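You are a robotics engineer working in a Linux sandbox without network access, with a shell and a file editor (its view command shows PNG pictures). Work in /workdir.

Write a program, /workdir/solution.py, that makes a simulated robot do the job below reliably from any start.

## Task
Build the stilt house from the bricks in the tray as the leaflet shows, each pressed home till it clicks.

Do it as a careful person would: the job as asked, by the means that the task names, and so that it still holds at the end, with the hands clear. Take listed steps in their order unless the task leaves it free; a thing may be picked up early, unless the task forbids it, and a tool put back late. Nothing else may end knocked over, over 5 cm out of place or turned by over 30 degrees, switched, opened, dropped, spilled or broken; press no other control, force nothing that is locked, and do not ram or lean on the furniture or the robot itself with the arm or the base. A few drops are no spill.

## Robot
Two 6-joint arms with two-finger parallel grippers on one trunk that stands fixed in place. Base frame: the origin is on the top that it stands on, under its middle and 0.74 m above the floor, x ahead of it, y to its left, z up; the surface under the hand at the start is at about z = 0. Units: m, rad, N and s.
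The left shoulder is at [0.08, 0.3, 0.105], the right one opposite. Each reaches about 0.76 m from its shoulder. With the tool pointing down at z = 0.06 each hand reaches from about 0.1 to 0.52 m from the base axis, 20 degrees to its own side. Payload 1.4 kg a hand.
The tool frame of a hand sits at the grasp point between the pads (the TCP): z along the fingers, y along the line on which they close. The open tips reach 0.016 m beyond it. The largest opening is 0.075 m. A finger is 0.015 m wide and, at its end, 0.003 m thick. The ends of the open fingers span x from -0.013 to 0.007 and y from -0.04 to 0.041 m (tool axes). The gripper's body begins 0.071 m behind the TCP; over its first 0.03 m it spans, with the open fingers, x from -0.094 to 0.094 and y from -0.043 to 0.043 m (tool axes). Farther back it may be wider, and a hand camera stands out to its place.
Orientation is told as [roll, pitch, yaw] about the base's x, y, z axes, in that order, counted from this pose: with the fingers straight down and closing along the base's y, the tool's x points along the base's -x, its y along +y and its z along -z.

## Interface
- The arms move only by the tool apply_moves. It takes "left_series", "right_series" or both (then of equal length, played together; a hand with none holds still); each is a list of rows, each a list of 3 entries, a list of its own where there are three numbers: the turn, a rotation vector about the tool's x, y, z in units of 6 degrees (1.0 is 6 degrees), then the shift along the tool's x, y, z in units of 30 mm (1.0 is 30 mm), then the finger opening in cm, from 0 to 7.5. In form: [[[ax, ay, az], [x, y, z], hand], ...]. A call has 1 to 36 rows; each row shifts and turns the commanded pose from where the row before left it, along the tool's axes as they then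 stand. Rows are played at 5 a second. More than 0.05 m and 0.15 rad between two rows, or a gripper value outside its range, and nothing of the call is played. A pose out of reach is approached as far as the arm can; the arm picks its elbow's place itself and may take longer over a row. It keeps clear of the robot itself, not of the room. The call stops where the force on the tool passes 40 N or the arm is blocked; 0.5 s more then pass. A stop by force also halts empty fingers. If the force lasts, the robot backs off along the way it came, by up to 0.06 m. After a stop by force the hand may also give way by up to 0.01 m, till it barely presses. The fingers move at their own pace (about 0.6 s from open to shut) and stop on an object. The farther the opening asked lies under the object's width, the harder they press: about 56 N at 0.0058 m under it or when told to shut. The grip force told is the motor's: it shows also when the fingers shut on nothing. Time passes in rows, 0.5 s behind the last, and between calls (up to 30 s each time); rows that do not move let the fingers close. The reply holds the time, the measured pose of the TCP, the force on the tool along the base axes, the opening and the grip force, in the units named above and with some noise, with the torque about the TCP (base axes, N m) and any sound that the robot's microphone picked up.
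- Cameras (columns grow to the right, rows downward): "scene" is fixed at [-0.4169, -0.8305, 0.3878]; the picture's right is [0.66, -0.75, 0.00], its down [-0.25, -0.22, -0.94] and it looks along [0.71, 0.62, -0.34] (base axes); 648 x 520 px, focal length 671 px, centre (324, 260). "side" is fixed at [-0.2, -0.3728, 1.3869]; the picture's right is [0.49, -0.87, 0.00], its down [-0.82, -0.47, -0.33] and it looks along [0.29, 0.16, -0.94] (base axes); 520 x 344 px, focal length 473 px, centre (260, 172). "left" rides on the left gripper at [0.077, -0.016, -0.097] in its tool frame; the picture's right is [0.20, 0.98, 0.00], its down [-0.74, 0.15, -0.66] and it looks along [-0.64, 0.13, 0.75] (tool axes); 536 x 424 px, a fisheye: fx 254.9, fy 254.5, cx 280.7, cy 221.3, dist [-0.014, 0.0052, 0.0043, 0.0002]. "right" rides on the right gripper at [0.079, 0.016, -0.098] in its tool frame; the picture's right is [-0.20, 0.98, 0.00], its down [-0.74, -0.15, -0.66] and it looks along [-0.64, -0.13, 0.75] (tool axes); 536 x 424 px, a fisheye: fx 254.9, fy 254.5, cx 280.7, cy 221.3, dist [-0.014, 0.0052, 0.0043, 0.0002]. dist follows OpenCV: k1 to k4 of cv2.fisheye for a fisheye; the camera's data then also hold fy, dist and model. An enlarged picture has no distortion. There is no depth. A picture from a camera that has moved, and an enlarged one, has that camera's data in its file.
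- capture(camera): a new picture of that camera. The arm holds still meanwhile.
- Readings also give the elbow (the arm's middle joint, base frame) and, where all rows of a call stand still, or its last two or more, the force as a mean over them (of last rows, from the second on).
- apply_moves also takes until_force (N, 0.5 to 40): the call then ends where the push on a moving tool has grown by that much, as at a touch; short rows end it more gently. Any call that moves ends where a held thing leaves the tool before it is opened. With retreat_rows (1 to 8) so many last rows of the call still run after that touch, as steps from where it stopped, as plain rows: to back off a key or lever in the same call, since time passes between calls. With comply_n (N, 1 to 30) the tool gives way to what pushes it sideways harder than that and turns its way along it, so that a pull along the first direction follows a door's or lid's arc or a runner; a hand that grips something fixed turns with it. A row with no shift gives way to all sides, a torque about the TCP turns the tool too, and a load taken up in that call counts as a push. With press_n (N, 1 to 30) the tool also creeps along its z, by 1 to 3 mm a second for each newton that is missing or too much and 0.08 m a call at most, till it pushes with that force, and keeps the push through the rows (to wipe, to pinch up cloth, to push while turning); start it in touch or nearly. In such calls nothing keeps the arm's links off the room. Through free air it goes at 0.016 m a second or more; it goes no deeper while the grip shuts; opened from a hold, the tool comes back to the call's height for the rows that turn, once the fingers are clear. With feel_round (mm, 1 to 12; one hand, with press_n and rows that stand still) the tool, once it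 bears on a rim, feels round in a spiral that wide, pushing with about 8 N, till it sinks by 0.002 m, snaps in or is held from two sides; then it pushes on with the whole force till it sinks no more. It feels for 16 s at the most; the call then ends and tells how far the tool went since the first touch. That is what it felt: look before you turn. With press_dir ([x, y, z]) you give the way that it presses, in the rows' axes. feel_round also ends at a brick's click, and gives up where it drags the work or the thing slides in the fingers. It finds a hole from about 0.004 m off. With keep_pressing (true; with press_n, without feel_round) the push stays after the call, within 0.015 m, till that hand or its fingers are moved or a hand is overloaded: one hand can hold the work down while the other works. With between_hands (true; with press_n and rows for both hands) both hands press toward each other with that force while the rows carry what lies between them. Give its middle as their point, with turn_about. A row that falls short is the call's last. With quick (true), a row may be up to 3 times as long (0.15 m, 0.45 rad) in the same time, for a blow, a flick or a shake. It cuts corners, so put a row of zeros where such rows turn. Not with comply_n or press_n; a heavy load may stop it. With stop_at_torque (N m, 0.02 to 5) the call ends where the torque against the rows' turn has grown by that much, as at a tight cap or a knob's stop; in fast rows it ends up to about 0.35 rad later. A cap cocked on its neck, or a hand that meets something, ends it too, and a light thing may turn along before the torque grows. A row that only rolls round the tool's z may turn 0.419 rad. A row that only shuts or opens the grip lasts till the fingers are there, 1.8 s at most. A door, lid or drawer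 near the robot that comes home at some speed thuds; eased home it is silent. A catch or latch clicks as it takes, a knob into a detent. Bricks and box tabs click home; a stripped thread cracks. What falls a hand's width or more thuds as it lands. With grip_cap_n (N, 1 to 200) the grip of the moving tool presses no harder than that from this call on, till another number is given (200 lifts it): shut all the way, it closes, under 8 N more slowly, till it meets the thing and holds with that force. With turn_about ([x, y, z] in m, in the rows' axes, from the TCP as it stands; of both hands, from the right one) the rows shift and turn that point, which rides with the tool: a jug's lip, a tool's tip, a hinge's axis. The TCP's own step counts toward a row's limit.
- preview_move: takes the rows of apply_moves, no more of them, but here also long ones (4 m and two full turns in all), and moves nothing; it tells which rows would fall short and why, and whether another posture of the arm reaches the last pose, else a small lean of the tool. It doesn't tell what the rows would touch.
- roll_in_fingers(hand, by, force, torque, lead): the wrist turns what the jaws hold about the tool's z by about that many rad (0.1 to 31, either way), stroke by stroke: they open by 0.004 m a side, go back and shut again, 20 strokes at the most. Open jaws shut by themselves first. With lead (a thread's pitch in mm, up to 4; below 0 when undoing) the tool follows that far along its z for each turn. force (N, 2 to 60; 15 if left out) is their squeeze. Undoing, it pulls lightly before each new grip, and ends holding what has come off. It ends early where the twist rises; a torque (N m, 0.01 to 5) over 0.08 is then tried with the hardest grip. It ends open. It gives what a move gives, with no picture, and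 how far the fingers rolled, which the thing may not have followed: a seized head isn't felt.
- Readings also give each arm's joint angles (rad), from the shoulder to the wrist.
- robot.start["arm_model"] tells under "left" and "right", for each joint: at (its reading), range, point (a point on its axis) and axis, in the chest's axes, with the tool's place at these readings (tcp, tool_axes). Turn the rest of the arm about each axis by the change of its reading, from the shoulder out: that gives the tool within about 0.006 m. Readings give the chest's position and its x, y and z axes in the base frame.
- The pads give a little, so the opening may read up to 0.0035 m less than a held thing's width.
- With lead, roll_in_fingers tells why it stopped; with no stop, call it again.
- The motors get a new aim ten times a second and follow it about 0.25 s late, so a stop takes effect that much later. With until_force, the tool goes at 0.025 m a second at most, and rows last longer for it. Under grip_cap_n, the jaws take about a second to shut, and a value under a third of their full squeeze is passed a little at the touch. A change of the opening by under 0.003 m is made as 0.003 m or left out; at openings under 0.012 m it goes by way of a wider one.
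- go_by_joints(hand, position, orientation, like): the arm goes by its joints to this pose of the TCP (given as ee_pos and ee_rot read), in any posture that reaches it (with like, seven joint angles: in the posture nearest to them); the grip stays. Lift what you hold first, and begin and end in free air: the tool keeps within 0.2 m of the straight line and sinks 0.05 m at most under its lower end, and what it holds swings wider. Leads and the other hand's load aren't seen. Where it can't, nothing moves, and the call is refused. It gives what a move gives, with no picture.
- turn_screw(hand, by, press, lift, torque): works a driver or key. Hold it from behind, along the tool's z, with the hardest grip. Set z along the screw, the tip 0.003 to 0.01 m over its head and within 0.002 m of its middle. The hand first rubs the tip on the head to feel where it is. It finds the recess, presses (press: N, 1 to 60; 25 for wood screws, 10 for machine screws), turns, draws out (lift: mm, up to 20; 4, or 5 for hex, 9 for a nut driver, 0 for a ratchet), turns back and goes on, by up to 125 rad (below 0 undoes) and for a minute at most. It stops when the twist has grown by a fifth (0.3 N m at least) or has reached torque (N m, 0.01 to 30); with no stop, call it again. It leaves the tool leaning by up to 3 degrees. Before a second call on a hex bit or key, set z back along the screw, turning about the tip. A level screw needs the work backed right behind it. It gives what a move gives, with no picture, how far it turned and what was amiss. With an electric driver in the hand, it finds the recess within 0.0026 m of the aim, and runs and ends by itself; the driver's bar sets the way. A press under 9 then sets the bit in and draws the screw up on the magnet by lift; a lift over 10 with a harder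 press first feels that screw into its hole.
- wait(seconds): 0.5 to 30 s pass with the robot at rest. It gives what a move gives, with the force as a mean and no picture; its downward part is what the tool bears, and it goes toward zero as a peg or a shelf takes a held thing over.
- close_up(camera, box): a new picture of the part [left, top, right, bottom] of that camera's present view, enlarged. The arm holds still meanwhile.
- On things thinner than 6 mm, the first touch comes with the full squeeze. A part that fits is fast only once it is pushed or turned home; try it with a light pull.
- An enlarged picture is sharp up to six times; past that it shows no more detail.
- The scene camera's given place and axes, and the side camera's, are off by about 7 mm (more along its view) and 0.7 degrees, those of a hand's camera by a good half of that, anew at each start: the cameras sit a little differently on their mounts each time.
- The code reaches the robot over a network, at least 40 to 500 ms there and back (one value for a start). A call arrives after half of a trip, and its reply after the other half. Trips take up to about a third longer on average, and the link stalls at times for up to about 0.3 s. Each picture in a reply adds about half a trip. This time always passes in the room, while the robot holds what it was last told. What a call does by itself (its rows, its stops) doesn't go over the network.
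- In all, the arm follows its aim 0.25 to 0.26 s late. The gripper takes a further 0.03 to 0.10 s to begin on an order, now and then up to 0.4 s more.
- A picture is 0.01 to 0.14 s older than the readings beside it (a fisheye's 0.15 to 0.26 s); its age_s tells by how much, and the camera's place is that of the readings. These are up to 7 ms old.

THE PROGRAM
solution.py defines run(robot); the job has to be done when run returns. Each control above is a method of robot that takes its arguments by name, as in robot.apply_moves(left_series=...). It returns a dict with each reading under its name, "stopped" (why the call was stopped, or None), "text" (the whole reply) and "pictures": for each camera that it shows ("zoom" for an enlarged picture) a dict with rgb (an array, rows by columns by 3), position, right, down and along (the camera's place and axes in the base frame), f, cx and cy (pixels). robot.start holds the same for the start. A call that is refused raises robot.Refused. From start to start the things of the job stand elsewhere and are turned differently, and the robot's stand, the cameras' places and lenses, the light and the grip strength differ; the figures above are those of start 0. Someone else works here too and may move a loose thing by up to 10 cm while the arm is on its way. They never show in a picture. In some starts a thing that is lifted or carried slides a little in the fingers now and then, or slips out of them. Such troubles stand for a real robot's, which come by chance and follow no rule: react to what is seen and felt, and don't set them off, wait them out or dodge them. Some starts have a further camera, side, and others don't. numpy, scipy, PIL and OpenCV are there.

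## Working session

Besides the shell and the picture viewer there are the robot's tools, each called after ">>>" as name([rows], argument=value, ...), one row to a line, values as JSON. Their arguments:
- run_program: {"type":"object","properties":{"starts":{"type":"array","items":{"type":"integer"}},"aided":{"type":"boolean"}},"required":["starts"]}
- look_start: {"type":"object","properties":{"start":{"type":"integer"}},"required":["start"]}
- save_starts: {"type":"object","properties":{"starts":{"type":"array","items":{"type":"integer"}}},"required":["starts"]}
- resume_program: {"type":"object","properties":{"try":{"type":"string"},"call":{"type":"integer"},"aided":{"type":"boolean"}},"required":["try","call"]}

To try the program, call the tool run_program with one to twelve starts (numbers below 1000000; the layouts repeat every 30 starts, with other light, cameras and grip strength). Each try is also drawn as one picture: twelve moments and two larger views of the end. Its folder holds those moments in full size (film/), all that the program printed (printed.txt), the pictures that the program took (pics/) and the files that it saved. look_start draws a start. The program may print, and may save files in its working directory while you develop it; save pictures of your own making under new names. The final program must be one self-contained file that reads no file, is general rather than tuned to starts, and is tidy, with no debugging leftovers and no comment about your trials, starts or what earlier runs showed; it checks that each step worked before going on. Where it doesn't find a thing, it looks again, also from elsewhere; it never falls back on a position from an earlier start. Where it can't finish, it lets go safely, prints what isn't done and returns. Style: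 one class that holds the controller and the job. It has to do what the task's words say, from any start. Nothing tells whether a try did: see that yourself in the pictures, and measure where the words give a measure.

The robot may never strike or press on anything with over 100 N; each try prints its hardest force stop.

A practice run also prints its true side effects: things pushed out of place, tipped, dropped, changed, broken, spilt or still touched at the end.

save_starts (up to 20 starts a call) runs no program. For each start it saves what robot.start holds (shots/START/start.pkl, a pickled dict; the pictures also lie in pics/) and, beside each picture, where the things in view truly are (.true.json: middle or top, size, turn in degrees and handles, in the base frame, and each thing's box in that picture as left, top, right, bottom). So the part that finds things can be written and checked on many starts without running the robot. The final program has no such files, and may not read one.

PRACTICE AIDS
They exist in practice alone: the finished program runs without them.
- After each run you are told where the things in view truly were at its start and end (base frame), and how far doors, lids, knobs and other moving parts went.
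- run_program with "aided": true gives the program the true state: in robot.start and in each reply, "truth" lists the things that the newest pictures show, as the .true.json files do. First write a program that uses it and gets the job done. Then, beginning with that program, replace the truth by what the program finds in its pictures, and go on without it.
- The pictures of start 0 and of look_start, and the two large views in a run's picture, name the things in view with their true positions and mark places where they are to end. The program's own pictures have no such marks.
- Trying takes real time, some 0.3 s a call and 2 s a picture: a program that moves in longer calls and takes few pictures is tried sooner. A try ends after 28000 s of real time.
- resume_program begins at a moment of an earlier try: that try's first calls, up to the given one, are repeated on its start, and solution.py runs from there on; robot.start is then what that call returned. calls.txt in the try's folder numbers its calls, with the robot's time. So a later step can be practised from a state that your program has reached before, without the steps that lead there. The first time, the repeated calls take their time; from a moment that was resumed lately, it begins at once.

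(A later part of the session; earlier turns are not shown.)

```bash
cd /workdir && cat job.py
```

```text
from plan import *

# Poses for looking round: bearing from the arm's foot (toward the middle), distance, height and outward lean.
SURVEY = [(-55, 0.2, 0.15, 0), (0, 0.2, 0.15, 0), (55, 0.2, 0.15, 0), (42, 0.3, 0.18, 15), (0, 0.3, 0.18, 15), (-45, 0.3, 0.18, 15)]
FAR_SURVEY = [(bearing, 0.42, 0.2, 38) for bearing in (-60, -30, 0, 30)] + [(85, 0.18, 0.16, 0), (-95, 0.2, 0.16, 0)]
# Views of the base plate for learning an arm's errors: distance, roll, outward lean and sideward lean.
LESSONS = [(0.23, 0, 0, 0), (0.22, 70, 0, 0), (0.25, 20, 25, 15), (0.22, -70, 0, 0), (0.2, -15, -8, -12)]
# A turn of three joints that leaves the fingertips nearly where they are.
SWING = np.array([0.022, 0, 0, 0, 0.04, 0.045])
DROP = 0.018
MOST_AIM = np.repeat((0.03, 0.006), 3)
ON_HOUSE = (0.004, 0.004, 0.03, 0.01, 0.01, 0.003)


class Builder(Planner):
    # ------------------------------------------------------------ getting about

    def polar(self, arm, degrees, distance, height, lean):
        turn = rz(arm.side * np.radians(degrees))
        return joints_for(arm, pose(turn @ ry(-np.radians(lean)) @ DOWN, foot(arm.side) + turn @ (distance, 0, height)))

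    def routes(self, arm, goal):
        """Postures by which to go from here to a goal, the simplest first."""
        def raised(q, rise):
            return [self.above(arm, true_tool(arm.side, q, arm.errors), rise)] if rise else []

        ends, near = (arm.q, goal), self.polar(arm, 0, 0.19, 0.17, 5)
        for rise, draw_in in ((0, 0), (0.025, 0), (0.05, 0), (0.08, 0), (0, 1), (0.04, 1), (0.12, 0), (0.08, 1)):
            a, b = (raised(q, rise) + [np.r_[q[0], near[1:5], q[5]]] * draw_in for q in ends)
            yield a + b[::-1]
        for i in range(400):
            a, b = (raised(q, 0.03 * (i % 2)) for q in ends)
            via = self.random.uniform(np.minimum(*ends), np.maximum(*ends)) + self.random.normal(0, 0.15 + i / 1500, 6)
            if joint_room(via) > 0.03:
                yield a + [via] + b

    def travel(self, arm, goal):
        """Go to a posture through free air, over or round what stands in the way."""
        solids = self.things() + [(CLUTTER, EYE)]
        need = min(0.009, self.room(arm, arm.q, solids), self.room(arm, goal, solids)) - 0.0015
        for route in self.routes(arm, goal):
            ways = list(map(sweep, [arm.q] + route, route + [goal]))
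            if all(self.room(arm, q, solids) > need for way in [route] + ways for q in way):
                return self.follow(arm, ways, hold=1)
        raise RuntimeError("there is no free way")

    def column(self, arm, T, aside=(0, 0, 0)):
        """Postures from T up to where the hand can travel; they give way to one side as they rise."""
        solids, way = self.things() + [(CLUTTER, EYE)], []
        for rise in np.arange(0, 0.17, 0.005):
            way.append(self.above(arm, shift(*np.multiply(aside, min(2.5, rise / DROP))) @ T, rise))
            if rise > DROP and self.room(arm, way[-1], solids) > 0.009:
                break
        return np.array(way)

    def rise(self, arm, aside=(0, 0, 0)):
        self.follow(arm, [self.column(arm, self.tool(arm), aside)], pace=0.5, hold=1)

    def park(self, arm):
        goal = self.polar(arm, *SURVEY[0])
        if np.abs(goal - arm.q).max() > 0.2:
            self.travel(arm, goal)

    def use(self, arm):
        """Get the other arm out of this one's way."""
        self.park(self.left if arm is self.right else self.right)

    def viewpoint(self, arm, point, distance, roll=0, lean=0, sideward=0):
        """A posture from which the camera sees a point clear of the fingers, as near to the asked one as can be."""
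        solids = self.things() + [(CLUTTER, EYE)]
        for away in distance + np.arange(0, 0.25, 0.04):
            for more in sorted(range(-24, 46, 6), key=abs):
                R = rz(bearing(arm, point)) @ ry(-np.radians(lean + more)) @ rx(np.radians(sideward)) @ rz(np.radians(roll)) @ DOWN
                q = self.posture(arm, pose(R, point - R @ (away * np.array([-0.29, 0, 0.957]) + arm.mount[:3, 3])))
                if q is not None and self.room(arm, q, solids, 0.03) > 0.02:
                    return q
        raise RuntimeError("a place can't be seen")

    def way_down(self, arm, T):
        """How to come down to T with nothing brushed and every joint kept running: a sideward start and a swing."""
        goal, solids, ways = self.above(arm, T, 0), self.things(), []
        upward = np.clip((self.above(arm, T, DROP) - goal) / 0.01, -1, 1)
        for turn in heading(self.base) + np.arange(8) * np.pi / 4:
            aside = 0.005 * rz(turn)[:, 0]
            for sign in (1, -1):
                run = self.above(arm, shift(*aside) @ T, DROP) + sign * SWING - goal
                rooms = [self.room(arm, goal + part * run, solids, 0.004) for part in (1, 0.7, 0.4, 0.2)]
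                running = np.minimum(np.abs(run) / 0.025, 1) + 1.5 * np.minimum(0, np.sign(run) * upward)
                ways.append(NS(aside=aside, run=run, merit=running.sum() + 1000 * sum(rooms) + 3000 * min(0, *rooms)))
        return max(ways, key=lambda way: way.merit)

    def descend(self, arm, T, down, deeper=0):
        """Come down to T, and straight on, in one even move in which friction holds each joint back by a known amount."""
        goal, lifted = self.above(arm, T, 0), self.above(arm, self.tool(arm), 0.004)
        if self.tool(arm)[2, 3] > T[2, 3]:
            lifted = arm.q
        back = np.vstack([line(arm.side, arm.q, lifted), line(arm.side, lifted, goal + down.run)])
        rest = np.linspace(goal, self.above(arm, T, -deeper), 3 + int(deeper / 0.008))[1:]
        self.follow(arm, [back], 0.6, 1, [goal + part * down.run for part in (0.95, 0.62, 0.3, 0.06)] + list(rest))

    def rehearse(self, arm, T, down):
        """Come down to a pose in free air till the arm's friction is known well enough to hit it."""
        for _ in range(3):
            self.descend(arm, T, down)
            off = gap(T, self.tool(arm))
            log('   rehearse', off * 1e3)
            if norm(off[3:]) < 0.009:
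                self.learn_lag(arm)
            if norm(off[3:]) < 0.002 and norm(off[:3]) < 0.015:
                return

    def push(self, arm, T, point, force):
        """Hold the tool at T while it pushes down through a point in the room."""
        q = self.above(arm, T, 0)
        lead = force * leverage(arm.side, q, apply(inverse(T), point)) * GIVE
        arm.lean = arm.lag.mean(0) + np.clip(lead / 0.02, -1, 1) * np.ptp(arm.lag, axis=0) / 2
        self.play(arm, [*np.linspace(arm.command, q + lead + arm.lean, 4)[1:], q + lead + arm.lean])
        log('   push', force, self.reply.get('heard'), self.reply[arm.name + '_ft_force'], self.reply[arm.name + '_torque'], 'tilt', gap(T, self.tool(arm)) * 1e3)
        return self.reply[arm.name + "_ft_force"][2]

    # ------------------------------------------------------------ getting ready

    def tour(self, arm, stops):
        """Go to each of these poses for looking round that can be reached."""
        self.use(arm)
        arm.opening = 0
        for stop in stops:
            with suppress(RuntimeError):
                self.travel(arm, self.polar(arm, *stop))
                yield

    def sight_base(self, arm):
        """Find the bare base plate from here: the view and the fit."""
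        wide = self.snapshot(arm)
        for _, rough in green_patches(wide)[:2]:
            view = self.look(arm, rough[:3, 3], 0.115) or wide
            for outline, guess in green_patches(view)[:1]:
                guess = fit_outline(view, SHAPES["green"], outline, guess)
                fit = self.fit(view, self.built[:1], guess, [0.04] * 3 + [0.01] * 3, 0.005, depths=(-0.03, -0.015, 0, 0.015, 0.03))
                log('   sight %.2f' % fit.score, (fit.T[:3, 3] * 1e3).round(), gap(guess, fit.T) * 1e3)
                overlay('sight', fit)
                if fit.score > 0.38:
                    return view, fit
        raise RuntimeError("the base plate can't be seen")

    def learn_arm(self, arm, point):
        """Learn an arm's errors from views of the base plate, which lies near a point."""
        base, arm.opening, arm.sightings = self.base, 0.075, []
        for lesson in LESSONS if arm is self.right else LESSONS[::2]:
            with suppress(RuntimeError):
                self.travel(arm, self.viewpoint(arm, point, *lesson))
                view, fit = self.sight_base(arm)
                if base is None or arm is self.right and norm((fit.T - base)[:2, 3]) > 0.025:
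                    base, arm.sightings = pose(rz(heading(fit.T)), (*fit.T[:2, 3], TRAY)), []
                T = min(alike(SHAPES["green"], fit.T), key=lambda T: norm(gap(base, T)[:3]))
                arm.sightings.append((view.q, inverse(view.camera) @ T))
                base = self.calibrate(arm, base, 0.05 if arm is self.right else 1e-4)
                point = base[:3, 3]
        log('errors', arm.name, len(arm.sightings), (arm.errors * 1e3).round(1), point * 1e3)
        if arm is self.right:
            self.base = base

    def find_house(self, arm):
        """Look for the house from above, round where it was."""
        self.use(arm)
        for distance, roll, turned in ((0.24, 0, 45), (0.3, 50, 45), (0.34, -50, 180)):
            with suppress(RuntimeError):
                self.travel(arm, self.viewpoint(arm, self.base[:3, 3], distance, roll))
                view, held = self.snapshot(arm), self.carried(arm)
                green = [on_level(view, outline, 0.01)[:, :2] for outline in blobs(greens(view, held + [(LEAFLET, self.tray)]), 100)]
                green = [points for points in green if norm(points.mean(0) - self.base[:2, 3]) < 0.18]
                middle = cv2.minAreaRect(np.vstack(green).astype(np.float32))[0] if green else self.base[:2, 3]
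                view = self.look(arm, (*middle, 0.02), 0.14) or view
                turns = np.radians(np.arange(-turned, turned, 3))
                fit = self.fit(view, self.built, pose(rz(heading(self.base)), (*middle, TRAY)), ON_HOUSE, 0.03, turns, held)
                log('   house %.2f' % fit.score, gap(self.base, fit.T) * 1e3)
                overlay('house', fit)
                if fit.score > 0.35:
                    self.base = levelled(fit.T)
                    return
        raise RuntimeError("the house can't be found")

    def look_round(self, arms, stops):
        for arm in arms:
            for _ in self.tour(arm, stops):
                self.scan(arm)
        log('parts', [(p.kind, *(p.T[:2, 3] * 1e3).round().astype(int).tolist(), round(float(p.score), 2), round(float(p.T[2, 2]))) for p in self.parts])

    def get_ready(self):
        pictures = []
        for arm in self.arms[::-1]:
            self.use(arm)
            for stop in SURVEY:
                self.travel(arm, self.polar(arm, *stop))
                if self.find_mount(arm) > 0.5:
                    break
            pictures += [(arm, self.snapshot(arm).picture) for _ in self.tour(arm, SURVEY)]
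        seen = [guess[:3, 3] for picture in pictures for _, guess in green_patches(self.view_of(*picture))[:1]]
        for point in sorted(seen, key=lambda p: sum(min(norm(p - other), 0.05) for other in seen)):
            if len(self.right.sightings) < 3:
                self.learn_arm(self.right, point)
        if self.base is None:
            raise RuntimeError("the base plate can't be found")
        self.tray = find_tray([self.view_of(*picture) for picture in pictures], self.base[:3, 3])
        for _ in range(3):
            point = self.base[:3, 3]
            self.use(self.left)
            self.learn_arm(self.left, point)
            self.find_house(self.right)
            if norm(self.base[:3, 3] - point) < 0.008:
                break
        self.tray = find_tray([self.view_of(*picture) for picture in pictures], self.base[:3, 3])
        log('tray', self.tray[:2, 3] * 1e3, np.degrees(heading(self.tray)))
        self.look_round(self.arms[::-1], SURVEY)
        self.choose_front()

    # ------------------------------------------------------------ taking and setting down

    def locate(self, arm, part, reach):
        """Find a loose part exactly from close by."""
        rest = pose(part.T[:3, :3], (0, 0, part.T[2, 3] - lowest(part.shape, part.T)))
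        guess = part.T @ inverse(rest)
        view = self.look(arm, apply(part.T, part.shape.centre), norm(part.shape.half) + reach + 0.018)
        fit = self.fit(view, [(part.shape, rest)], guess, (0.002, 0.002, 0.1, 0.02, 0.02, 0.002), reach,
                       np.radians((-5, 0, 5)), self.house() + self.loose(part)) if view else NS(score=0)
        if fit.score < 0.25:
            log('   lost %.2f' % fit.score)
            self.parts = [other for other in self.parts if other is not part]
            raise RuntimeError(f"the {part.kind} part isn't where it was")
        log('   locate %.2f' % fit.score, gap(guess, fit.T) * 1e3)
        overlay('locate', fit)
        part.T = levelled(fit.T @ rest) if upright(part.T) else fit.T @ rest

    def take(self, plan):
        arm, part, grip = plan.arm, plan.part, plan.grip
        self.use(arm)
        arm.opening = plan.opening
        self.travel(arm, self.column(arm, part.T @ grip.T)[-1])
        self.scan(arm, 0.3)
        if not any(other is part for other in self.parts):
            raise RuntimeError(f"the {part.kind} part has gone")
        self.locate(arm, part, 0.014)
        how = self.way_to_take(arm, part, grip)
        if not how:
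            raise RuntimeError(f"the {part.kind} part can't be taken that way")
        arm.opening = how.opening
        self.follow(arm, [line(arm.side, arm.q, self.above(arm, part.T @ grip.T, 0.025))], pace=0.6, hold=1)
        self.locate(arm, part, 0.01)
        T = part.T @ grip.T
        clear = apply(part.T, part.shape.corners)[:, 2].max() + 0.003 - apply(T, (0, 0, TIP))[2]
        over, deeper = shift(z=clear) @ T, clear
        down = self.way_down(arm, over)
        self.rehearse(arm, over, down)
        for _ in range(3):
            self.descend(arm, over, down, deeper)
            off = gap(self.tool(arm), T)
            log('   at grip', off * 1e3)
            if abs(off[5]) < 0.0014 and abs(off[3]) < 0.0025:
                break
            if abs(off[5]) > 0.006:
                raise RuntimeError(f"the fingers don't get down to the {part.kind} part")
            deeper += 0.7 * off[5]
        with suppress(RuntimeError):
            self.grip(arm, 0)
        log('   width %.1f of %.1f' % (arm.width * 1e3, grip.width * 1e3), self.reply[arm.name + '_grasp_force'])
        if abs(arm.width + 0.001 - grip.width) > 0.003:
            self.grip(arm, how.opening)
            raise RuntimeError(f"the {part.kind} part isn't between the fingers")
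        taken = nudge(off * (0, 1, 0, 1, 0, 1)) @ inverse(grip.T)
        arm.held = NS(part=part, kind=part.kind, shape=part.shape, T=taken, taken=taken, width=grip.width, farther=0)
        self.parts = [other for other in self.parts if other is not part]
        self.rise(arm)

    def holds(self, arm):
        return bool(arm.held and abs(arm.width + 0.001 - arm.held.width) < 0.003)

    def carried(self, arm):
        return [(arm.held.shape, self.tool(arm) @ arm.held.T)] if arm.held else []

    def check_held(self, arm, view):
        """Find how the held part sits in the fingers."""
        held = arm.held
        if not self.holds(arm):
            raise RuntimeError(f"the {held.kind} part has slipped out")
        roll = 0.03 if held.shape.window else 0.004
        fit = self.fit(view, [(held.shape, held.taken)], view.tool, (roll, 0.1, 0.01, 0.01, 0.002, 0.01), 0.008, others=self.house())
        if fit.score < 0.2:
            raise RuntimeError(f"the {held.kind} part can't be seen in the fingers")
        slid = gap(view.tool, fit.T)
        if abs(slid[1]) * np.ptp(apply(held.taken, held.shape.corners)[:, 0]) < 0.002:
            fit.T = refine([(fit.patch, fit.edges)], fit.T, view.tool, (roll / 2, 0.001, 0.003, 0.01, 0.002, 0.01), (2, 2)).T
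        held.T = inverse(view.tool) @ fit.T @ held.taken
        held.ray = apply(held.T, held.shape.centre) - arm.mount[:3, 3]
        held.T = shift(*held.ray * held.farther) @ held.T
        log('   held %.2f' % fit.score, np.r_[slid[:3], gap(view.tool, fit.T)[3:]] * 1e3)
        overlay('held', fit)

    def let_go(self, arm, opening):
        """Open the fingers and draw them up; if something stops them, they first rise with the least gap."""
        width, arm.held = arm.held.width, None
        self.grip(arm, opening)
        if arm.width < opening - 0.0015:
            log('   wedged', arm.width)
            self.grip(arm, width + 0.0004)
            self.follow(arm, [line(arm.side, arm.q, self.above(arm, self.tool(arm), 0.005))], pace=0.2, hold=1)
            self.grip(arm, opening)
        self.rise(arm)

    def set_down(self, plan):
        arm, held = plan.arm, plan.arm.held
        self.travel(arm, self.column(arm, plan.spot @ inverse(held.T))[-1])
        with suppress(RuntimeError):
            self.check_held(arm, self.look(arm, apply(self.tool(arm) @ held.T, held.shape.centre), 0.07))
        if not self.holds(arm):
            raise RuntimeError(f"the {held.kind} part has slipped out")
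        T = shift(z=0.003) @ plan.spot @ inverse(held.T)
        self.descend(arm, T, self.way_down(arm, T), 0.005)
        held.part.T = settled(held.shape, plan.spot)
        self.parts.append(held.part)
        self.let_go(arm, plan.release)

    # ------------------------------------------------------------ building

    def fit_house(self, view, centre, radius, reach, others=()):
        """Find the house round a point of it; tells whether it is there."""
        for turns, wide in (((0,), reach), (np.radians(np.arange(-12, 13, 3)), 0.025)):
            fit = self.fit(view, self.built, levelled(self.base), ON_HOUSE, wide, turns, others, centre, radius)
            if fit.score > 0.33:
                break
        fit.moved = gap(self.base, fit.T)[2:] * 1e3
        if fit.score > 0.27:
            self.base = fit.T
        return fit

    def measure(self, arm, place, reach=0.004, anew=False):
        """The turn and shift by which the held part is off its place; anew also finds how it sits in the fingers."""
        held = arm.held
        if not self.holds(arm):
            raise RuntimeError(f"the {held.kind} part has slipped out")
        centre = (apply(self.base @ place, (0, 0, 0)) + apply(self.tool(arm) @ held.T, held.shape.centre)) / 2
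        radius = max(0.06, norm(held.shape.half) + 0.025)
        view = self.look(arm, centre, radius + 0.008)
        if anew:
            self.check_held(arm, view)
        house = self.fit_house(view, centre, radius, reach, [(held.shape, view.tool @ held.T)])
        overlay('measure', house)
        if house.score <= 0.27:
            raise RuntimeError("the house isn't where it was")
        off = gap(self.base @ place, view.tool @ held.T)
        log('   measure %.2f' % house.score, 'off', off * 1e3, 'level %.1f' % (self.level(held.shape, place, off) * 1e3), 'F%.0f' % self.reply[arm.name + '_ft_force'][2], 'house', house.moved)
        return off

    def studs_under(self, shape, place):
        """The feet of the studs that a part at its place sits on, in its frame."""
        studs = np.vstack([apply(inverse(place) @ T, np.c_[s.studs, np.full(len(s.studs), s.height)]) for s, T in self.built])
        return studs[(np.abs(studs) < (*shape.half, 0.001)).all(1)]

    def level(self, shape, place, off):
        """How high a part that is off its place by so much is over the tops of its studs."""
        return apply(nudge(off), self.studs_under(shape, place))[:, 2].min() - STUD_HEIGHT

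    def press(self, arm, T, point, studs, sunk=lambda: True):
        """Push through a point with growing force till a part on so many studs clicks or isn't sunk over them.

        With enough force for these studs the hand also bears to each side in turn, which levels the part.
        """
        pushes = [(force, turn) for force in FORCES for turn in ((0, 1, 5, 3, 7) if force > 6 + 2 * studs else (0,))]
        for force, turn in pushes:
            aside = shift(*0.0045 * (turn > 0) * rz(heading(self.base) + turn * np.pi / 4)[:, 0]) @ T
            felt = self.push(arm, aside, point, force)
            if self.clicked or turn == 0 and (felt > HARDEST or force > FORCES[0] and not sunk()):
                break
        self.push(arm, aside, point, 0)

    def press_held(self, arm, place):
        """Press the held part in; tells whether it is home."""
        base, held = self.base, arm.held
        studs, levels = self.studs_under(held.shape, place), [0]

        def sunk():
            levels.append(self.level(held.shape, place, self.measure(arm, place)))
            return levels[-1] < -0.0008

        self.press(arm, base @ place @ shift(z=0.001) @ inverse(held.T), apply(base @ place, studs.mean(0)), len(studs), sunk)
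        self.base = base
        return self.clicked or levels[-1] < -0.003 and self.measure(arm, place, anew=True)[5] < 0.002

    def press_with_tips(self, arm, way):
        """Press a part of the house with the fingertips, if they have room on it."""
        shape, R, studs = way.shape, way.grip.T[:3, :3], self.studs_under(way.shape, way.place)
        top = (*(shape.studs if shape.slope else studs).mean(0)[:2], shape.height + STUD_HEIGHT)
        top = (0.003, 0, 0.0175) if shape is SHAPES["red"] else top
        opening = 0 if shape.window and abs(R[1, 1]) > 0.5 else 0.013
        T = self.base @ way.place @ pose(R, top - TIP * R[:, 2])
        over = shift(z=0.004) @ T
        if clearance(self.hand_at(arm, over, opening), self.house()) > 0:
            self.grip(arm, opening)
            self.travel(arm, self.column(arm, over)[-1])
            self.descend(arm, over, self.way_down(arm, over), 0.004)
            self.clicked = False
            self.press(arm, T, apply(self.base @ way.place, top), len(studs))
            self.rise(arm)

    def inspect(self, arm, shape, place):
        """How high a part that has been let go stands over its place; it is far if it isn't there."""
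        centre, radius = apply(self.base @ place, shape.centre), max(0.06, norm(shape.half) + 0.025)
        view = self.look(arm, centre, radius + 0.015)
        house = self.fit_house(view, centre, radius, 0.007)
        fit = self.fit(view, [(shape, EYE)], self.base @ place, (0.01, 0.01, 0.005, 0.001, 0.001, 0.003), 0.004, others=self.house()[:-1])
        log('   inspect %.2f %.2f' % (fit.score, house.score), gap(self.base @ place, fit.T) * 1e3, 'house', house.moved)
        overlay('inspect', fit, house)
        return gap(self.base @ place, fit.T)[5] if fit.score > 0.3 else 1.0

    def insert(self, way):
        """Set the held part on its studs, anew till it is over them, and push it in.

        Each landing shows how the aim has to be mended; one that rests on the studs also shows
        how far the part is from the camera, which a picture tells least well.
        """
        arm, held, place = way.arm, way.arm.held, way.place

        def tool_at(height, aim=np.zeros(6)):
            return self.base @ place @ shift(z=height) @ nudge(aim) @ inverse(held.T)

        down, span = self.way_down(arm, tool_at(0.005)), norm(held.shape.studs).max()
        self.travel(arm, self.column(arm, tool_at(0.005), down.aside)[-1])
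        self.measure(arm, place, 0.012, anew=True)
        if min(clearance(self.hand_at(arm, tool_at(0), width), self.house()) for width in (held.width, way.opening)) < -0.0008:
            raise RuntimeError(f"the {held.kind} part sits badly in the fingers")
        self.rehearse(arm, tool_at(0.009), down)
        self.measure(arm, place)
        self.clicks, self.clicked, aim, doubt, weight = 0, False, np.zeros(6), 0.001, 4
        soft = leverage(arm.side, arm.q, (0, 0, TIP)) ** 2 @ GIVE
        for tries in range(24):
            self.descend(arm, tool_at(0.005, aim), down, 0.0006 + weight * soft)
            landed = gap(self.base @ place, self.tool(arm) @ held.T)
            off = self.measure(arm, place)
            level, miss = self.level(held.shape, place, off), norm(off[3:5]) + abs(off[2]) * span
            if level < 0.004:
                aim = np.clip(aim - max(0.4, 0.8 - 0.2 * tries) * landed * (0, 0, 1, 1, 1, 0), -MOST_AIM, MOST_AIM)
            weight = np.clip(weight + (1.5 if level > 0.0003 + doubt else -0.5), 4, 7)
            hopeful = self.clicked or level < -0.0002 - doubt or level < 0.0015 and miss < 0.0004 + doubt
            if hopeful and self.press_held(arm, place):
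                return
            if abs(level) < 0.0014:
                step = -(1 if doubt > 0.0005 else 0.5) * level / (self.tool(arm)[2, :3] @ held.ray)
                held.T, held.farther, doubt = shift(*held.ray * step) @ held.T, held.farther + step, 0.0003
            if hopeful or level > 0.004 or tries % 8 == 7:
                self.rise(arm, down.aside)
                self.measure(arm, place, anew=True)
        raise RuntimeError(f"the {held.kind} part doesn't go in")

    def set_in(self, way):
        """Build the held part in; if its click isn't heard, or something pops, press it and the part before it once more."""
        arm, held = way.arm, way.arm.held
        self.insert(way)
        self.built.append((held.shape, way.place))
        self.let_go(arm, way.opening)
        for pressed in (way, self.last_way or way, way, None):
            height = self.inspect(arm, held.shape, way.place)
            if not pressed or height > 0.005 or height < 0.0015 and self.clicks > 0:
                break
            self.press_with_tips(arm, pressed)
        self.base = levelled(self.base)
        log('SET', held.kind, self.clicks, '%.1f' % (height * 1e3))
        if self.clicks <= 0:
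            if height > 0.0015:
                self.built.pop()
                raise RuntimeError(f"the {held.kind} part hasn't stayed in its place")
            print(f"A {held.kind} part is in its place, but its click wasn't heard.")
        self.last_way = way

    def put_away(self, arm):
        """Set the held part, if there is one, down at a free spot."""
        held = arm.held
        if not held:
            return
        held.part.T = self.tool(arm) @ held.T
        grip = NS(T=inverse(held.T), width=held.width, on_studs=False)
        rest = centred(held.shape, settled(held.shape, held.part.T))
        plan = cheapest(self.moves(held.part, [NS(arm=arm, grip=grip, rest=rest, opening=0, cost=0)]))
        if not plan:
            raise RuntimeError("there is no room to set a part down")
        self.set_down(plan)

    def get_clear(self, arm):
        """Get the hand up from where a step has failed."""
        if not self.holds(arm):
            arm.held = None
        if self.room(arm, arm.q, self.things() + [(CLUTTER, EYE)]) < 0.006:
            self.rise(arm)

    def recover(self, arm):
        """After a failed step: get the hand clear and empty, and see how things stand where it was."""
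        point = self.tool(arm)[:3, 3] * (1, 1, 0)
        self.get_clear(arm)
        self.find_house(self.right)
        if not self.built[1:]:
            self.choose_front()
        self.use(arm)
        self.put_away(arm)
        arm.opening = 0
        for roll in (0, 60):
            self.travel(arm, self.viewpoint(arm, point, 0.2, roll))
            self.scan(arm)

    def add(self, kind, place):
        """Try, again and again, to get one part into its place; tells whether it is there."""
        searches, arm, failed, self.doubt = [SURVEY, FAR_SURVEY, SURVEY], self.right, False, 0
        for _ in range(14):
            try:
                if failed or arm.held:
                    failed = False
                    self.recover(arm)
                plan = self.plan_step(kind, place) or len(searches) < 3 and self.plan_clearing(kind, place)
                log('PLAN', kind, plan and (plan.part.kind, plan.arm.name, 'direct' if plan.way else plan.spot[:2, 3] * 1e3, plan.part.T[:2, 3] * 1e3, round(plan.cost, 1), 'lean %.0f' % np.degrees(np.arccos(-plan.grip.T[2, 2]))))
                if plan:
                    arm = plan.arm
                    self.take(plan)
                    if plan.way:
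                        self.set_in(plan.way)
                        return True
                    self.set_down(plan)
                elif searches:
                    self.look_round(self.arms[::-1], searches.pop(0))
                else:
                    break
            except (RuntimeError, self.robot.Refused) as trouble:
                log('TROUBLE', trouble, self.reply['stopped'], self.reply.get('heard'))
                failed, self.doubt = True, self.doubt + 0.5
        return False

    def finish(self):
        """Leave both hands empty and clear of the work."""
        for arm in self.arms:
            for step in [self.get_clear, self.put_away] * 2 + [self.get_clear, self.park]:
                with suppress(RuntimeError, self.robot.Refused):
                    step(arm)

    def build(self):
        try:
            self.get_ready()
        except (RuntimeError, self.robot.Refused) as trouble:
            print("The house isn't begun:", trouble)
            return self.finish()
        self.go_on()

    def go_on(self):
        for kind, place in HOUSE[len(self.built) - 1:]:
            log('STEP', len(self.built), self)
            if not self.add(kind, place):
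                break
        self.finish()
        left_over = [kind for kind, _ in HOUSE[len(self.built) - 1:]]
        print("Not built in: " + ", ".join(left_over) if left_over else "The house is built.")
```

```bash
cd /workdir && cat see.py plan.py
```

```text
from body import *

KINDS = list(SHAPES)
# The house as the leaflet shows it, step by step: kind, the middle's column and row on the base
# (columns from the left, rows from the back), the height in plates and the quarter turns.
STEPS = [("brown", 1.5, 0.5, 0, 0), ("brown", 5.5, 0.5, 0, 0), ("brown", 1.5, 4.5, 0, 0), ("brown", 5.5, 4.5, 0, 0),
         ("beige", 2, 2.5, 3, 1), ("beige", 5, 2.5, 3, 1),
         ("white", 3.5, 0, 4, 0), ("white", 3.5, 3, 4, 0),
         ("yellow", 1, 1.5, 4, 1), ("yellow", 6, 1.5, 4, 1),
         ("red", 2, 1.5, 10, 2), ("red", 5, 1.5, 10, 0),
         ("black", 3.5, 1.5, 13, 1), ("grey", 3.5, 6.5, 0, 3), ("blue", 6.5, 6.5, 0, 0)]
HOUSE = [(kind, pose(rz(turns * np.pi / 2), ((column - 3.5) * PITCH, (3.5 - row) * PITCH, (1 + level) * PLATE)))
         for kind, column, row, level, turns in STEPS]
LYING = (0.004, 0.004, 0.1, 0.03, 0.03, 0.002)


class Seer(Controller):
    def __init__(self, robot):
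        super().__init__(robot)
        self.base = self.tray = self.last_way = None
        self.built = [(SHAPES["green"], EYE)]
        self.parts, self.doubt = [], 0

    def snapshot(self, arm):
        return self.view_of(arm, self.robot.capture(camera=arm.name)["pictures"][arm.name])

    def floor(self, point):
        """The height of the tray or the table at a point."""
        return TRAY if (np.abs(apply(inverse(self.tray), point)[:2]) < TRAY_HALF).all() else 0.0

    def house(self):
        return [] if self.base is None else placed(self.built, self.base)

    def loose(self, but=None):
        return [(part.shape, part.T) for part in self.parts if part is not but]

    def missing(self, kind):
        wanted = [k for k, _ in HOUSE[len(self.built) - 1:]].count(kind)
        return wanted - [part.kind for part in self.parts].count(kind)

    def scan(self, arm, farthest=0.42):
        """Look round from here: forget the loose parts that have gone and find those that are not known."""
        view = self.snapshot(arm)
        free = usable(view, self.house() + ROBOT + [(LEAFLET, self.tray)])
        names = colour_names(view, free)

        def share(part):
            """How much of a part is in view, and how much of that has its colour."""
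            away = norm(part.T[:3, 3] - view.camera[:3, 3])
            nearer = [(shape, T) for shape, T in self.loose(part) if norm(T[:3, 3] - view.camera[:3, 3]) < away]
            area = cover(view, [(part.shape, part.T)]) > 0
            seen = names[area & (free > cover(view, nearer))] == KINDS.index(part.kind)
            return len(seen) / (area.sum() + 1) * (away < farthest), seen.sum() / (len(seen) + 1)

        def stays(part):
            seen, same = share(part)
            return seen < 0.6 or same > 0.2 or self.fit(view, [(part.shape, EYE)], part.T, LYING, 0.014).score > 0.3

        self.parts = list(filter(stays, self.parts))
        for kind in ("red", "blue", "yellow", "brown", "black", "grey", "beige", "white"):
            shape, mask = SHAPES[kind], (names == KINDS.index(kind)) & (free > 0)
            for _ in range(8):
                known = cv2.dilate(cover(view, self.loose()), np.ones((7, 7), np.uint8))
                outlines = blobs(mask & (known == 0), 120)
                if not outlines:
                    break
                blob = cv2.fillPoly(0 * free, outlines[:1], 1) > 0
                centre = on_level(view, np.argwhere(blob).mean(0)[::-1], TRAY + 0.6 * shape.height)[0]
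                size = blob.sum() / (cover(view, [(shape, shift(*centre[:2]))]).sum() + 1)
                spread = norm(on_level(view, outlines[0], centre[2]) - centre).max() - norm(shape.half)
                part = None
                if 0.3 < size < 4 and spread < 0.07 and norm(centre - view.camera[:3, 3]) < farthest:
                    part = self.identify(arm, view, kind, centre, 0.012 + np.clip(max(spread, 0.03 - 0.04 * size), 0, 0.03))
                part and log('      blob',kind,(centre*1e3).round(),'size %.2f spread %.3f'%(size,spread),part and ('%.2f'%part.score,part.T[2,2].round(1),np.round(share(part),2)))
                if part and part.score > 0.25 and share(part)[0] > 0.6 and share(part)[1] > 0.4:
                    self.parts = [p for p in self.parts if norm(p.T[:3, 3] - part.T[:3, 3]) > 0.014] + [part]
                else:
                    mask &= ~blob

    def identify(self, arm, view, kind, centre, reach):
        """The likeliest pose of a part of this kind near a point."""
        shape, fits = SHAPES[kind], []
        view = self.look(arm, centre, norm(shape.half) + reach + 0.015) or view
        for rest in shape.rests:
            turns = np.arange(0, 2 * np.pi / (1 if fits else shape.turns), np.radians(9))
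            fits.append((self.fit(view, [(shape, rest)], shift(*centre[:2], self.floor(centre)), LYING, reach, turns,
                                  self.house() + self.loose()), rest))
            if fits[0][0].score > 0.4 or self.missing(kind) <= 0:
                break
        fit, rest = max(fits, key=lambda f: (f[0].score - 0.18) * f[0].count)
        return NS(kind=kind, shape=shape, T=fit.T @ rest, score=fit.score)
from see import *

TABLE = box((-1, 2), (-2, 2), (-0.1, 0))
# Loose parts may stand anywhere below this; hands travel above it.
CLUTTER = box((-1, 2), (-2, 2), (-0.1, 0.046))
FORCES, HARDEST = (6, 12, 18, 24, 29, 33), 33.5


def hand_pose(point, low, turn, lean):
    """The tool's pose with its pads over a point and its tips at a height, leaning toward its camera."""
    R = rz(turn) @ ry(-lean) @ DOWN
    tip = np.r_[point[:2] + 0.005 * R[:2, 2], low + 0.0065 * abs(np.sin(lean))]
    return pose(R, tip - TIP * R[:, 2])


def stud_grip(shape, along, turn, lean, cost):
    """A grip across a plate's rows of studs, which needs no room beside the plate."""
    T = hand_pose(np.array([along, 0]), PLATE + 0.0016, turn, np.radians(lean))
    return NS(T=T, width=2 * (shape.studs[-1, 1] + STUD_RADIUS), cost=cost + abs(lean) / 30, on_studs=True)


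def building_grips(kind):
    """The ways to hold a part while it is pressed home: the tool's pose in its frame, the width and a cost."""
    shape, grips = SHAPES[kind], []

    def add(across, x, low, cost, leans=(0, 14)):
        for turn in (0, np.pi):
            for lean in leans:
                T = hand_pose(np.array([x, 0]), low, turn + np.pi / 2 * (across == "x"), np.radians(lean))
                grips.append(NS(T=T, width=2 * shape.half[int(across == "y")], cost=cost + abs(lean) / 30, on_studs=False))

    if kind in ("brown", "blue"):
        for across in "xy":
            add(across, 0, 0.0095, 0, (0, 14, 27))
    elif kind == "grey":
        add("y", -0.004, 0.0085, 0)
        add("y", 0.001, 0.0085, 0, (27,))
    elif kind == "red":
        add("y", 0.003, 0.003, 0)
    elif shape.window:
        add("y", 0, shape.height - 0.01, 0)
        add("x", 0, shape.height - 0.012, 0.8)
    else:
        add("y", 0, 0.0015, 0)
        grips += [stud_grip(shape, 0, turn, 0, 1.5) for turn in (0, np.pi)]
    return grips


def carrying_grips(shape, lying, leans):
    """The ways to take up a part as it lies, in the same form."""
    centre, corners, grips = apply(lying, shape.centre), apply(lying, shape.corners), []
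    floor, top = corners[:, 2].min(), corners[:, 2].max() - STUD_HEIGHT * upright(lying)
    low = floor + max(0.0015, (top - floor - 0.011) * (0.3 if shape.slope else 1))
    for axis in (0, 1):
        if abs(lying[2, axis]) > 0.2 or shape.half[axis] > 0.033:
            continue
        turn = np.arctan2(lying[1, axis], lying[0, axis]) - np.pi / 2
        way = rz(turn)[:, 0]
        room = max(0, np.ptp(corners @ way) / 2 - 0.01)
        for along in {a for a in (0, 0.005, -0.005, 0.018, -0.018, room, -room) if abs(a) <= room}:
            for lean in leans:
                for flip in (0, np.pi):
                    T = hand_pose(centre + along * way, 0.0015 + floor if shape.slope and axis == 0 else low, turn + flip, np.radians(lean))
                    cost = 25 * abs(along) + abs(lean) / 40 + 0.3 * (shape.half[axis] > 0.03) + 0.5 * (shape.slope and axis == 0)
                    grips.append(NS(T=inverse(lying) @ T, width=2 * shape.half[axis], cost=cost, on_studs=False))
    if upright(lying) and shape.height == PLATE:
        for along in (0, PITCH, -PITCH):
            grips += [stud_grip(shape, along, turn, lean, 2 + 25 * abs(along)) for turn in (0, np.pi) for lean in (0, 14, -14)]
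    return sorted(grips, key=lambda grip: grip.cost)


def better_rests(shape, lying, grip):
    """The poses over the origin in which a lying part in this grip can be let go, to end upright or nearer to it."""
    axis, poses = grip.T[:3, 1], []
    for rest in (T for rest in shape.rests for T in alike(shape, rest)):
        if rest[2, 2] > lying[2, 2] + 0.5 and abs(rest[2, :3] @ axis) < 0.1:
            for short in (0, 0.2, -0.2):
                T = centred(shape, rest @ pose(rotation(short * axis)))
                if -(T @ grip.T)[2, 2] > 0.55 and apply(T @ grip.T, [(-0.094, 0, -0.046), (0.1, 0, -0.085)])[:, 2].min() > 0.004:
                    poses.append(T)
                    break
    return poses


def cheapest(plans):
    return min(filter(None, plans), key=lambda plan: plan.cost, default=None)


def bearing(arm, point):
    """The direction of a point from an arm's foot."""
    return np.arctan2(*(point - foot(arm.side))[1::-1])


class Planner(Seer):
    # ------------------------------------------------------------ planning

    def fixtures(self):
        return ROBOT + [(shape, self.tray) for shape in RIMS + [LEAFLET] if self.tray is not None]

    def things(self, but=None):
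        """All that a hand has to keep clear of, except the table and the tray's floor."""
        return self.fixtures() + self.house() + self.loose(but)

    def posture(self, arm, T, room=0.05):
        """The posture for a tool pose if the arm has room to spare there."""
        if joint_room(backward(arm.side, T)) > room - 0.2:
            q = joints_for(arm, T)
            if joint_room(q) > room:
                return q

    def above(self, arm, T, rise):
        """The posture with the tool raised over T; it leans outward where the wrist can't keep it as it is."""
        T, tilt = shift(z=rise) @ T, rotation(-0.015 * rz(bearing(arm, T[:3, 3]))[:, 1])
        for _ in range(50):
            q = self.posture(arm, T, 0.03)
            if q is not None:
                return q
            T = pose(tilt @ T[:3, :3], T[:3, 3])
        raise RuntimeError("a place is out of reach")

    def hand_at(self, arm, T, opening):
        """Balls that stand for the hand."""
        return moved_balls(T, arm.points[:, :4] + np.outer(arm.points[:, 4], (0, opening / 2, 0, 0)))

    def room(self, arm, q, solids, enough=0.015):
        """How far the hand and what it holds are from solids, and from the robot, at a posture."""
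        tool, held = true_tool(arm.side, q, arm.errors), arm.held
        balls = self.hand_at(arm, tool, held.width if held else max(arm.width, arm.opening))
        if held:
            balls = np.vstack([balls, moved_balls(tool @ held.T, outline_points(held.shape))])
        return min(clearance(balls, solids, enough), own_room(arm.side, q) + enough)

    def reach(self, arm, T, width, solids, gaps, floor=0):
        """How the empty hand can be at T round a thing of this width: the opening and a cost, or None."""
        q = self.posture(arm, T)
        if q is None or own_room(arm.side, q) < 0.003 or self.posture(arm, shift(z=0.008) @ T, 0.03) is None:
            return None
        if clearance(self.hand_at(arm, T, width), solids + [(TABLE, shift(z=floor))], 0.004) < 0.0007:
            return None
        gaps = np.minimum(gaps, (0.075 - width) / 2)
        rooms = [min(g, clearance(self.hand_at(arm, T, width + 2 * g), solids, 0.006)) for g in gaps]
        best = int(np.argmax(rooms))
        if rooms[best] < 0.0009:
            return None
        cost = 0.003 / rooms[best] + 0.08 / joint_room(q) + 0.2 * abs(q[5]) + 100 * max(0, 0.015 - own_room(arm.side, q))
        return NS(q=q, opening=width + 2 * gaps[best], cost=cost + self.doubt * self.random.random())

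    def ways_in(self, arm, kind, place, built, base, others):
        """The good grips with which an arm can set a part into its place, each with the part's pose there."""
        ways, house = [], placed(built, base)
        for grip in building_grips(kind):
            for T in alike(SHAPES[kind], place):
                tool = base @ T @ grip.T
                how = self.reach(arm, tool, grip.width, self.fixtures() + house + others,
                                 (0.0017,) if grip.on_studs else (0.005, 0.0035, 0.002))
                if how:
                    eye = inverse(tool @ arm.mount)
                    points = apply(eye @ base @ T, SHAPES[kind].corners)
                    blind = np.any([hidden(shape, eye @ P, points) for shape, P in house], 0).mean()
                    pushing = how.q + HARDEST * leverage(arm.side, how.q, (0, 0, TIP)) * GIVE
                    tight = 150 * max(0, 0.015 - own_room(arm.side, pushing)) + 40 * max(0, 0.03 - joint_room(pushing))
                    cost = grip.cost + how.cost + 4 * blind + 10 * (blind > 0.5) + tight
                    ways.append(NS(arm=arm, shape=SHAPES[kind], grip=grip, place=T, opening=how.opening, cost=cost))
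        ways.sort(key=lambda way: way.cost)
        return [way for way in ways if way.cost < ways[0].cost + 1.5]

    def choose_front(self):
        """Turn the plan on the square base so that every step is within easy reach."""
        def cost(base):
            built, total = self.built[:1], 0
            for kind, place in HOUSE:
                ways = self.ways_in(self.right, kind, place, built, base, [])
                total, built = total + (ways[0].cost if ways else 30), built + [(SHAPES[kind], place)]
            return total

        self.base = min(alike(SHAPES["green"], self.base), key=cost)

    def way_to_take(self, arm, part, grip, T=None):
        T, gaps = part.T if T is None else T, (0.004, 0.003) if grip.on_studs else (0.007, 0.005, 0.0035, 0.0025)
        floor = self.floor(T[:3, 3])
        return self.reach(arm, shift(z=floor - lowest(part.shape, T)) @ T @ grip.T, grip.width, self.things(part), gaps, floor)

    def plan_direct(self, parts, ways):
        """The best part to take and set in at once: the part, the way in and the opening for taking it."""
        plans = []
        for part in parts:
            for way in ways if upright(part.T) else ():
                how = self.way_to_take(way.arm, part, way.grip)
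                if how:
                    plans.append(NS(part=part, arm=way.arm, grip=way.grip, way=way, opening=how.opening, cost=way.cost + how.cost))
        return cheapest(plans)

    def free_spots(self, part, shunned):
        """Points in and before the tray where a part has room, the roomiest and nearest first."""
        solids, spots = self.things(part), []
        for point in apply(self.tray, [(x, y, 0) for x in np.arange(-0.25, 0.12, 0.02) for y in np.arange(-0.35, 0.36, 0.02)]):
            point[2] = self.floor(point)
            room = clearance(np.array([np.r_[point[:2], point[2] + 0.002, 0]]), solids, 0.09)
            room = min(room, clearance(np.array([np.r_[point[:2], TRAY + 0.002, 0.025]]), self.house() + shunned, 0.09))
            if room > part.shape.half.min() + 0.008 and point[0] > 0.11:
                spots.append((norm(point - part.T[:3, 3]) * 2 - 20 * min(room - norm(part.shape.half), 0.02) + 0.3 * (point[2] == 0), point))
        return [point for _, point in sorted(spots, key=lambda spot: spot[0])]

    def ways_to_carry(self, part, righting=False, lying=None):
        """The best few ways for each arm to take a part up, each with a pose in which it can be let go."""
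        shape, lying, takes = part.shape, part.T if lying is None else lying, []
        grips = carrying_grips(shape, lying, (38, 44, 50, -32, -38, -44) if righting else (0, 15, -15, 30, -25, 44))
        for arm in self.arms:
            found = (NS(arm=arm, grip=grip, rest=rest, opening=how.opening, cost=grip.cost + how.cost + 0.5 * (arm is self.left) - 3 * rest[2, 2])
                     for grip in grips for rest in (better_rests(shape, lying, grip) if righting else [centred(shape, lying)])
                     for how in [self.way_to_take(arm, part, grip, lying)] if how)
            takes += islice(found, 8)
        return sorted(takes, key=lambda take: take.cost)

    def moves(self, part, takes, ways=(), shunned=()):
        """Plans for setting a part down elsewhere, if need be so that one of these ways in can take it from there."""
        outline, solids, plans = outline_points(part.shape), self.things(part), []
        for point in self.free_spots(part, list(shunned)) if takes else ():
            for turn in np.arange(0, 2 * np.pi, np.pi / 6):
                spot = pose(rz(turn), point)
                handy = [take for take in takes if joint_room(backward(take.arm.side, spot @ take.rest @ take.grip.T)) > 0.05]
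                if not handy or ways and not any(joint_room(backward(way.arm.side, spot @ handy[0].rest @ way.grip.T)) > 0.1 for way in ways):
                    continue
                if clearance(moved_balls(spot @ handy[0].rest, outline), solids) < 0.009:
                    continue
                after = [way.cost + how.cost for way in ways[:4] for how in [self.way_to_take(way.arm, part, way.grip, spot @ handy[0].rest)] if how]
                for take in handy if after or not ways else ():
                    there = self.way_to_take(take.arm, part, take.grip, spot @ take.rest)
                    if there:
                        plans.append(NS(part=part, arm=take.arm, grip=take.grip, way=None, opening=take.opening, spot=spot @ take.rest,
                                        release=there.opening, cost=take.cost + there.cost + min(after, default=0)))
                        break
            if len(plans) > 15:
                break
        return plans

    def plan_righting(self, part):
        """How to turn a lying part toward upright, or else to lay it anew so that this can be done."""
        return (cheapest(self.moves(part, self.ways_to_carry(part, True)))
                or cheapest(move for move in self.moves(part, self.ways_to_carry(part)) if self.ways_to_carry(part, True, move.spot)))

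    def ways_for(self, kind, place):
        return (self.ways_in(self.right, kind, place, self.built, self.base, self.loose())
                or self.ways_in(self.left, kind, place, self.built, self.base, self.loose()))

    def plan_step(self, kind, place):
        """What to do next for a step: set a part in, or else set it down where and as it can be taken better."""
        ways, parts = self.ways_for(kind, place), [part for part in self.parts if part.kind == kind]
        return ways and (self.plan_direct(parts, ways)
                         or cheapest(move for part in parts if upright(part.T) for move in self.moves(part, self.ways_to_carry(part), ways))
                         or cheapest(self.plan_righting(part) for part in parts if not upright(part.T)))

    def plan_clearing(self, kind, place):
        """How to move a part that stands in the way of a step."""
        points = [part.T[:3, 3] for part in self.parts if part.kind == kind]
        if points and not self.ways_for(kind, place):
            points = [(self.base @ place)[:3, 3]]
        pairs = [(norm((part.T[:3, 3] - point)[:2]) - norm(part.shape.half), part, point) for part in self.parts for point in points]
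        for away, part, point in sorted(pairs, key=lambda pair: pair[0]):
            if away < 0.09 and norm(part.T[:3, 3] - point) > 0:
                plan = cheapest(self.moves(part, self.ways_to_carry(part), shunned=[(drum(*point[:2], 0.08, (0, 0.1)), EYE)]))
                if plan:
                    return plan
```

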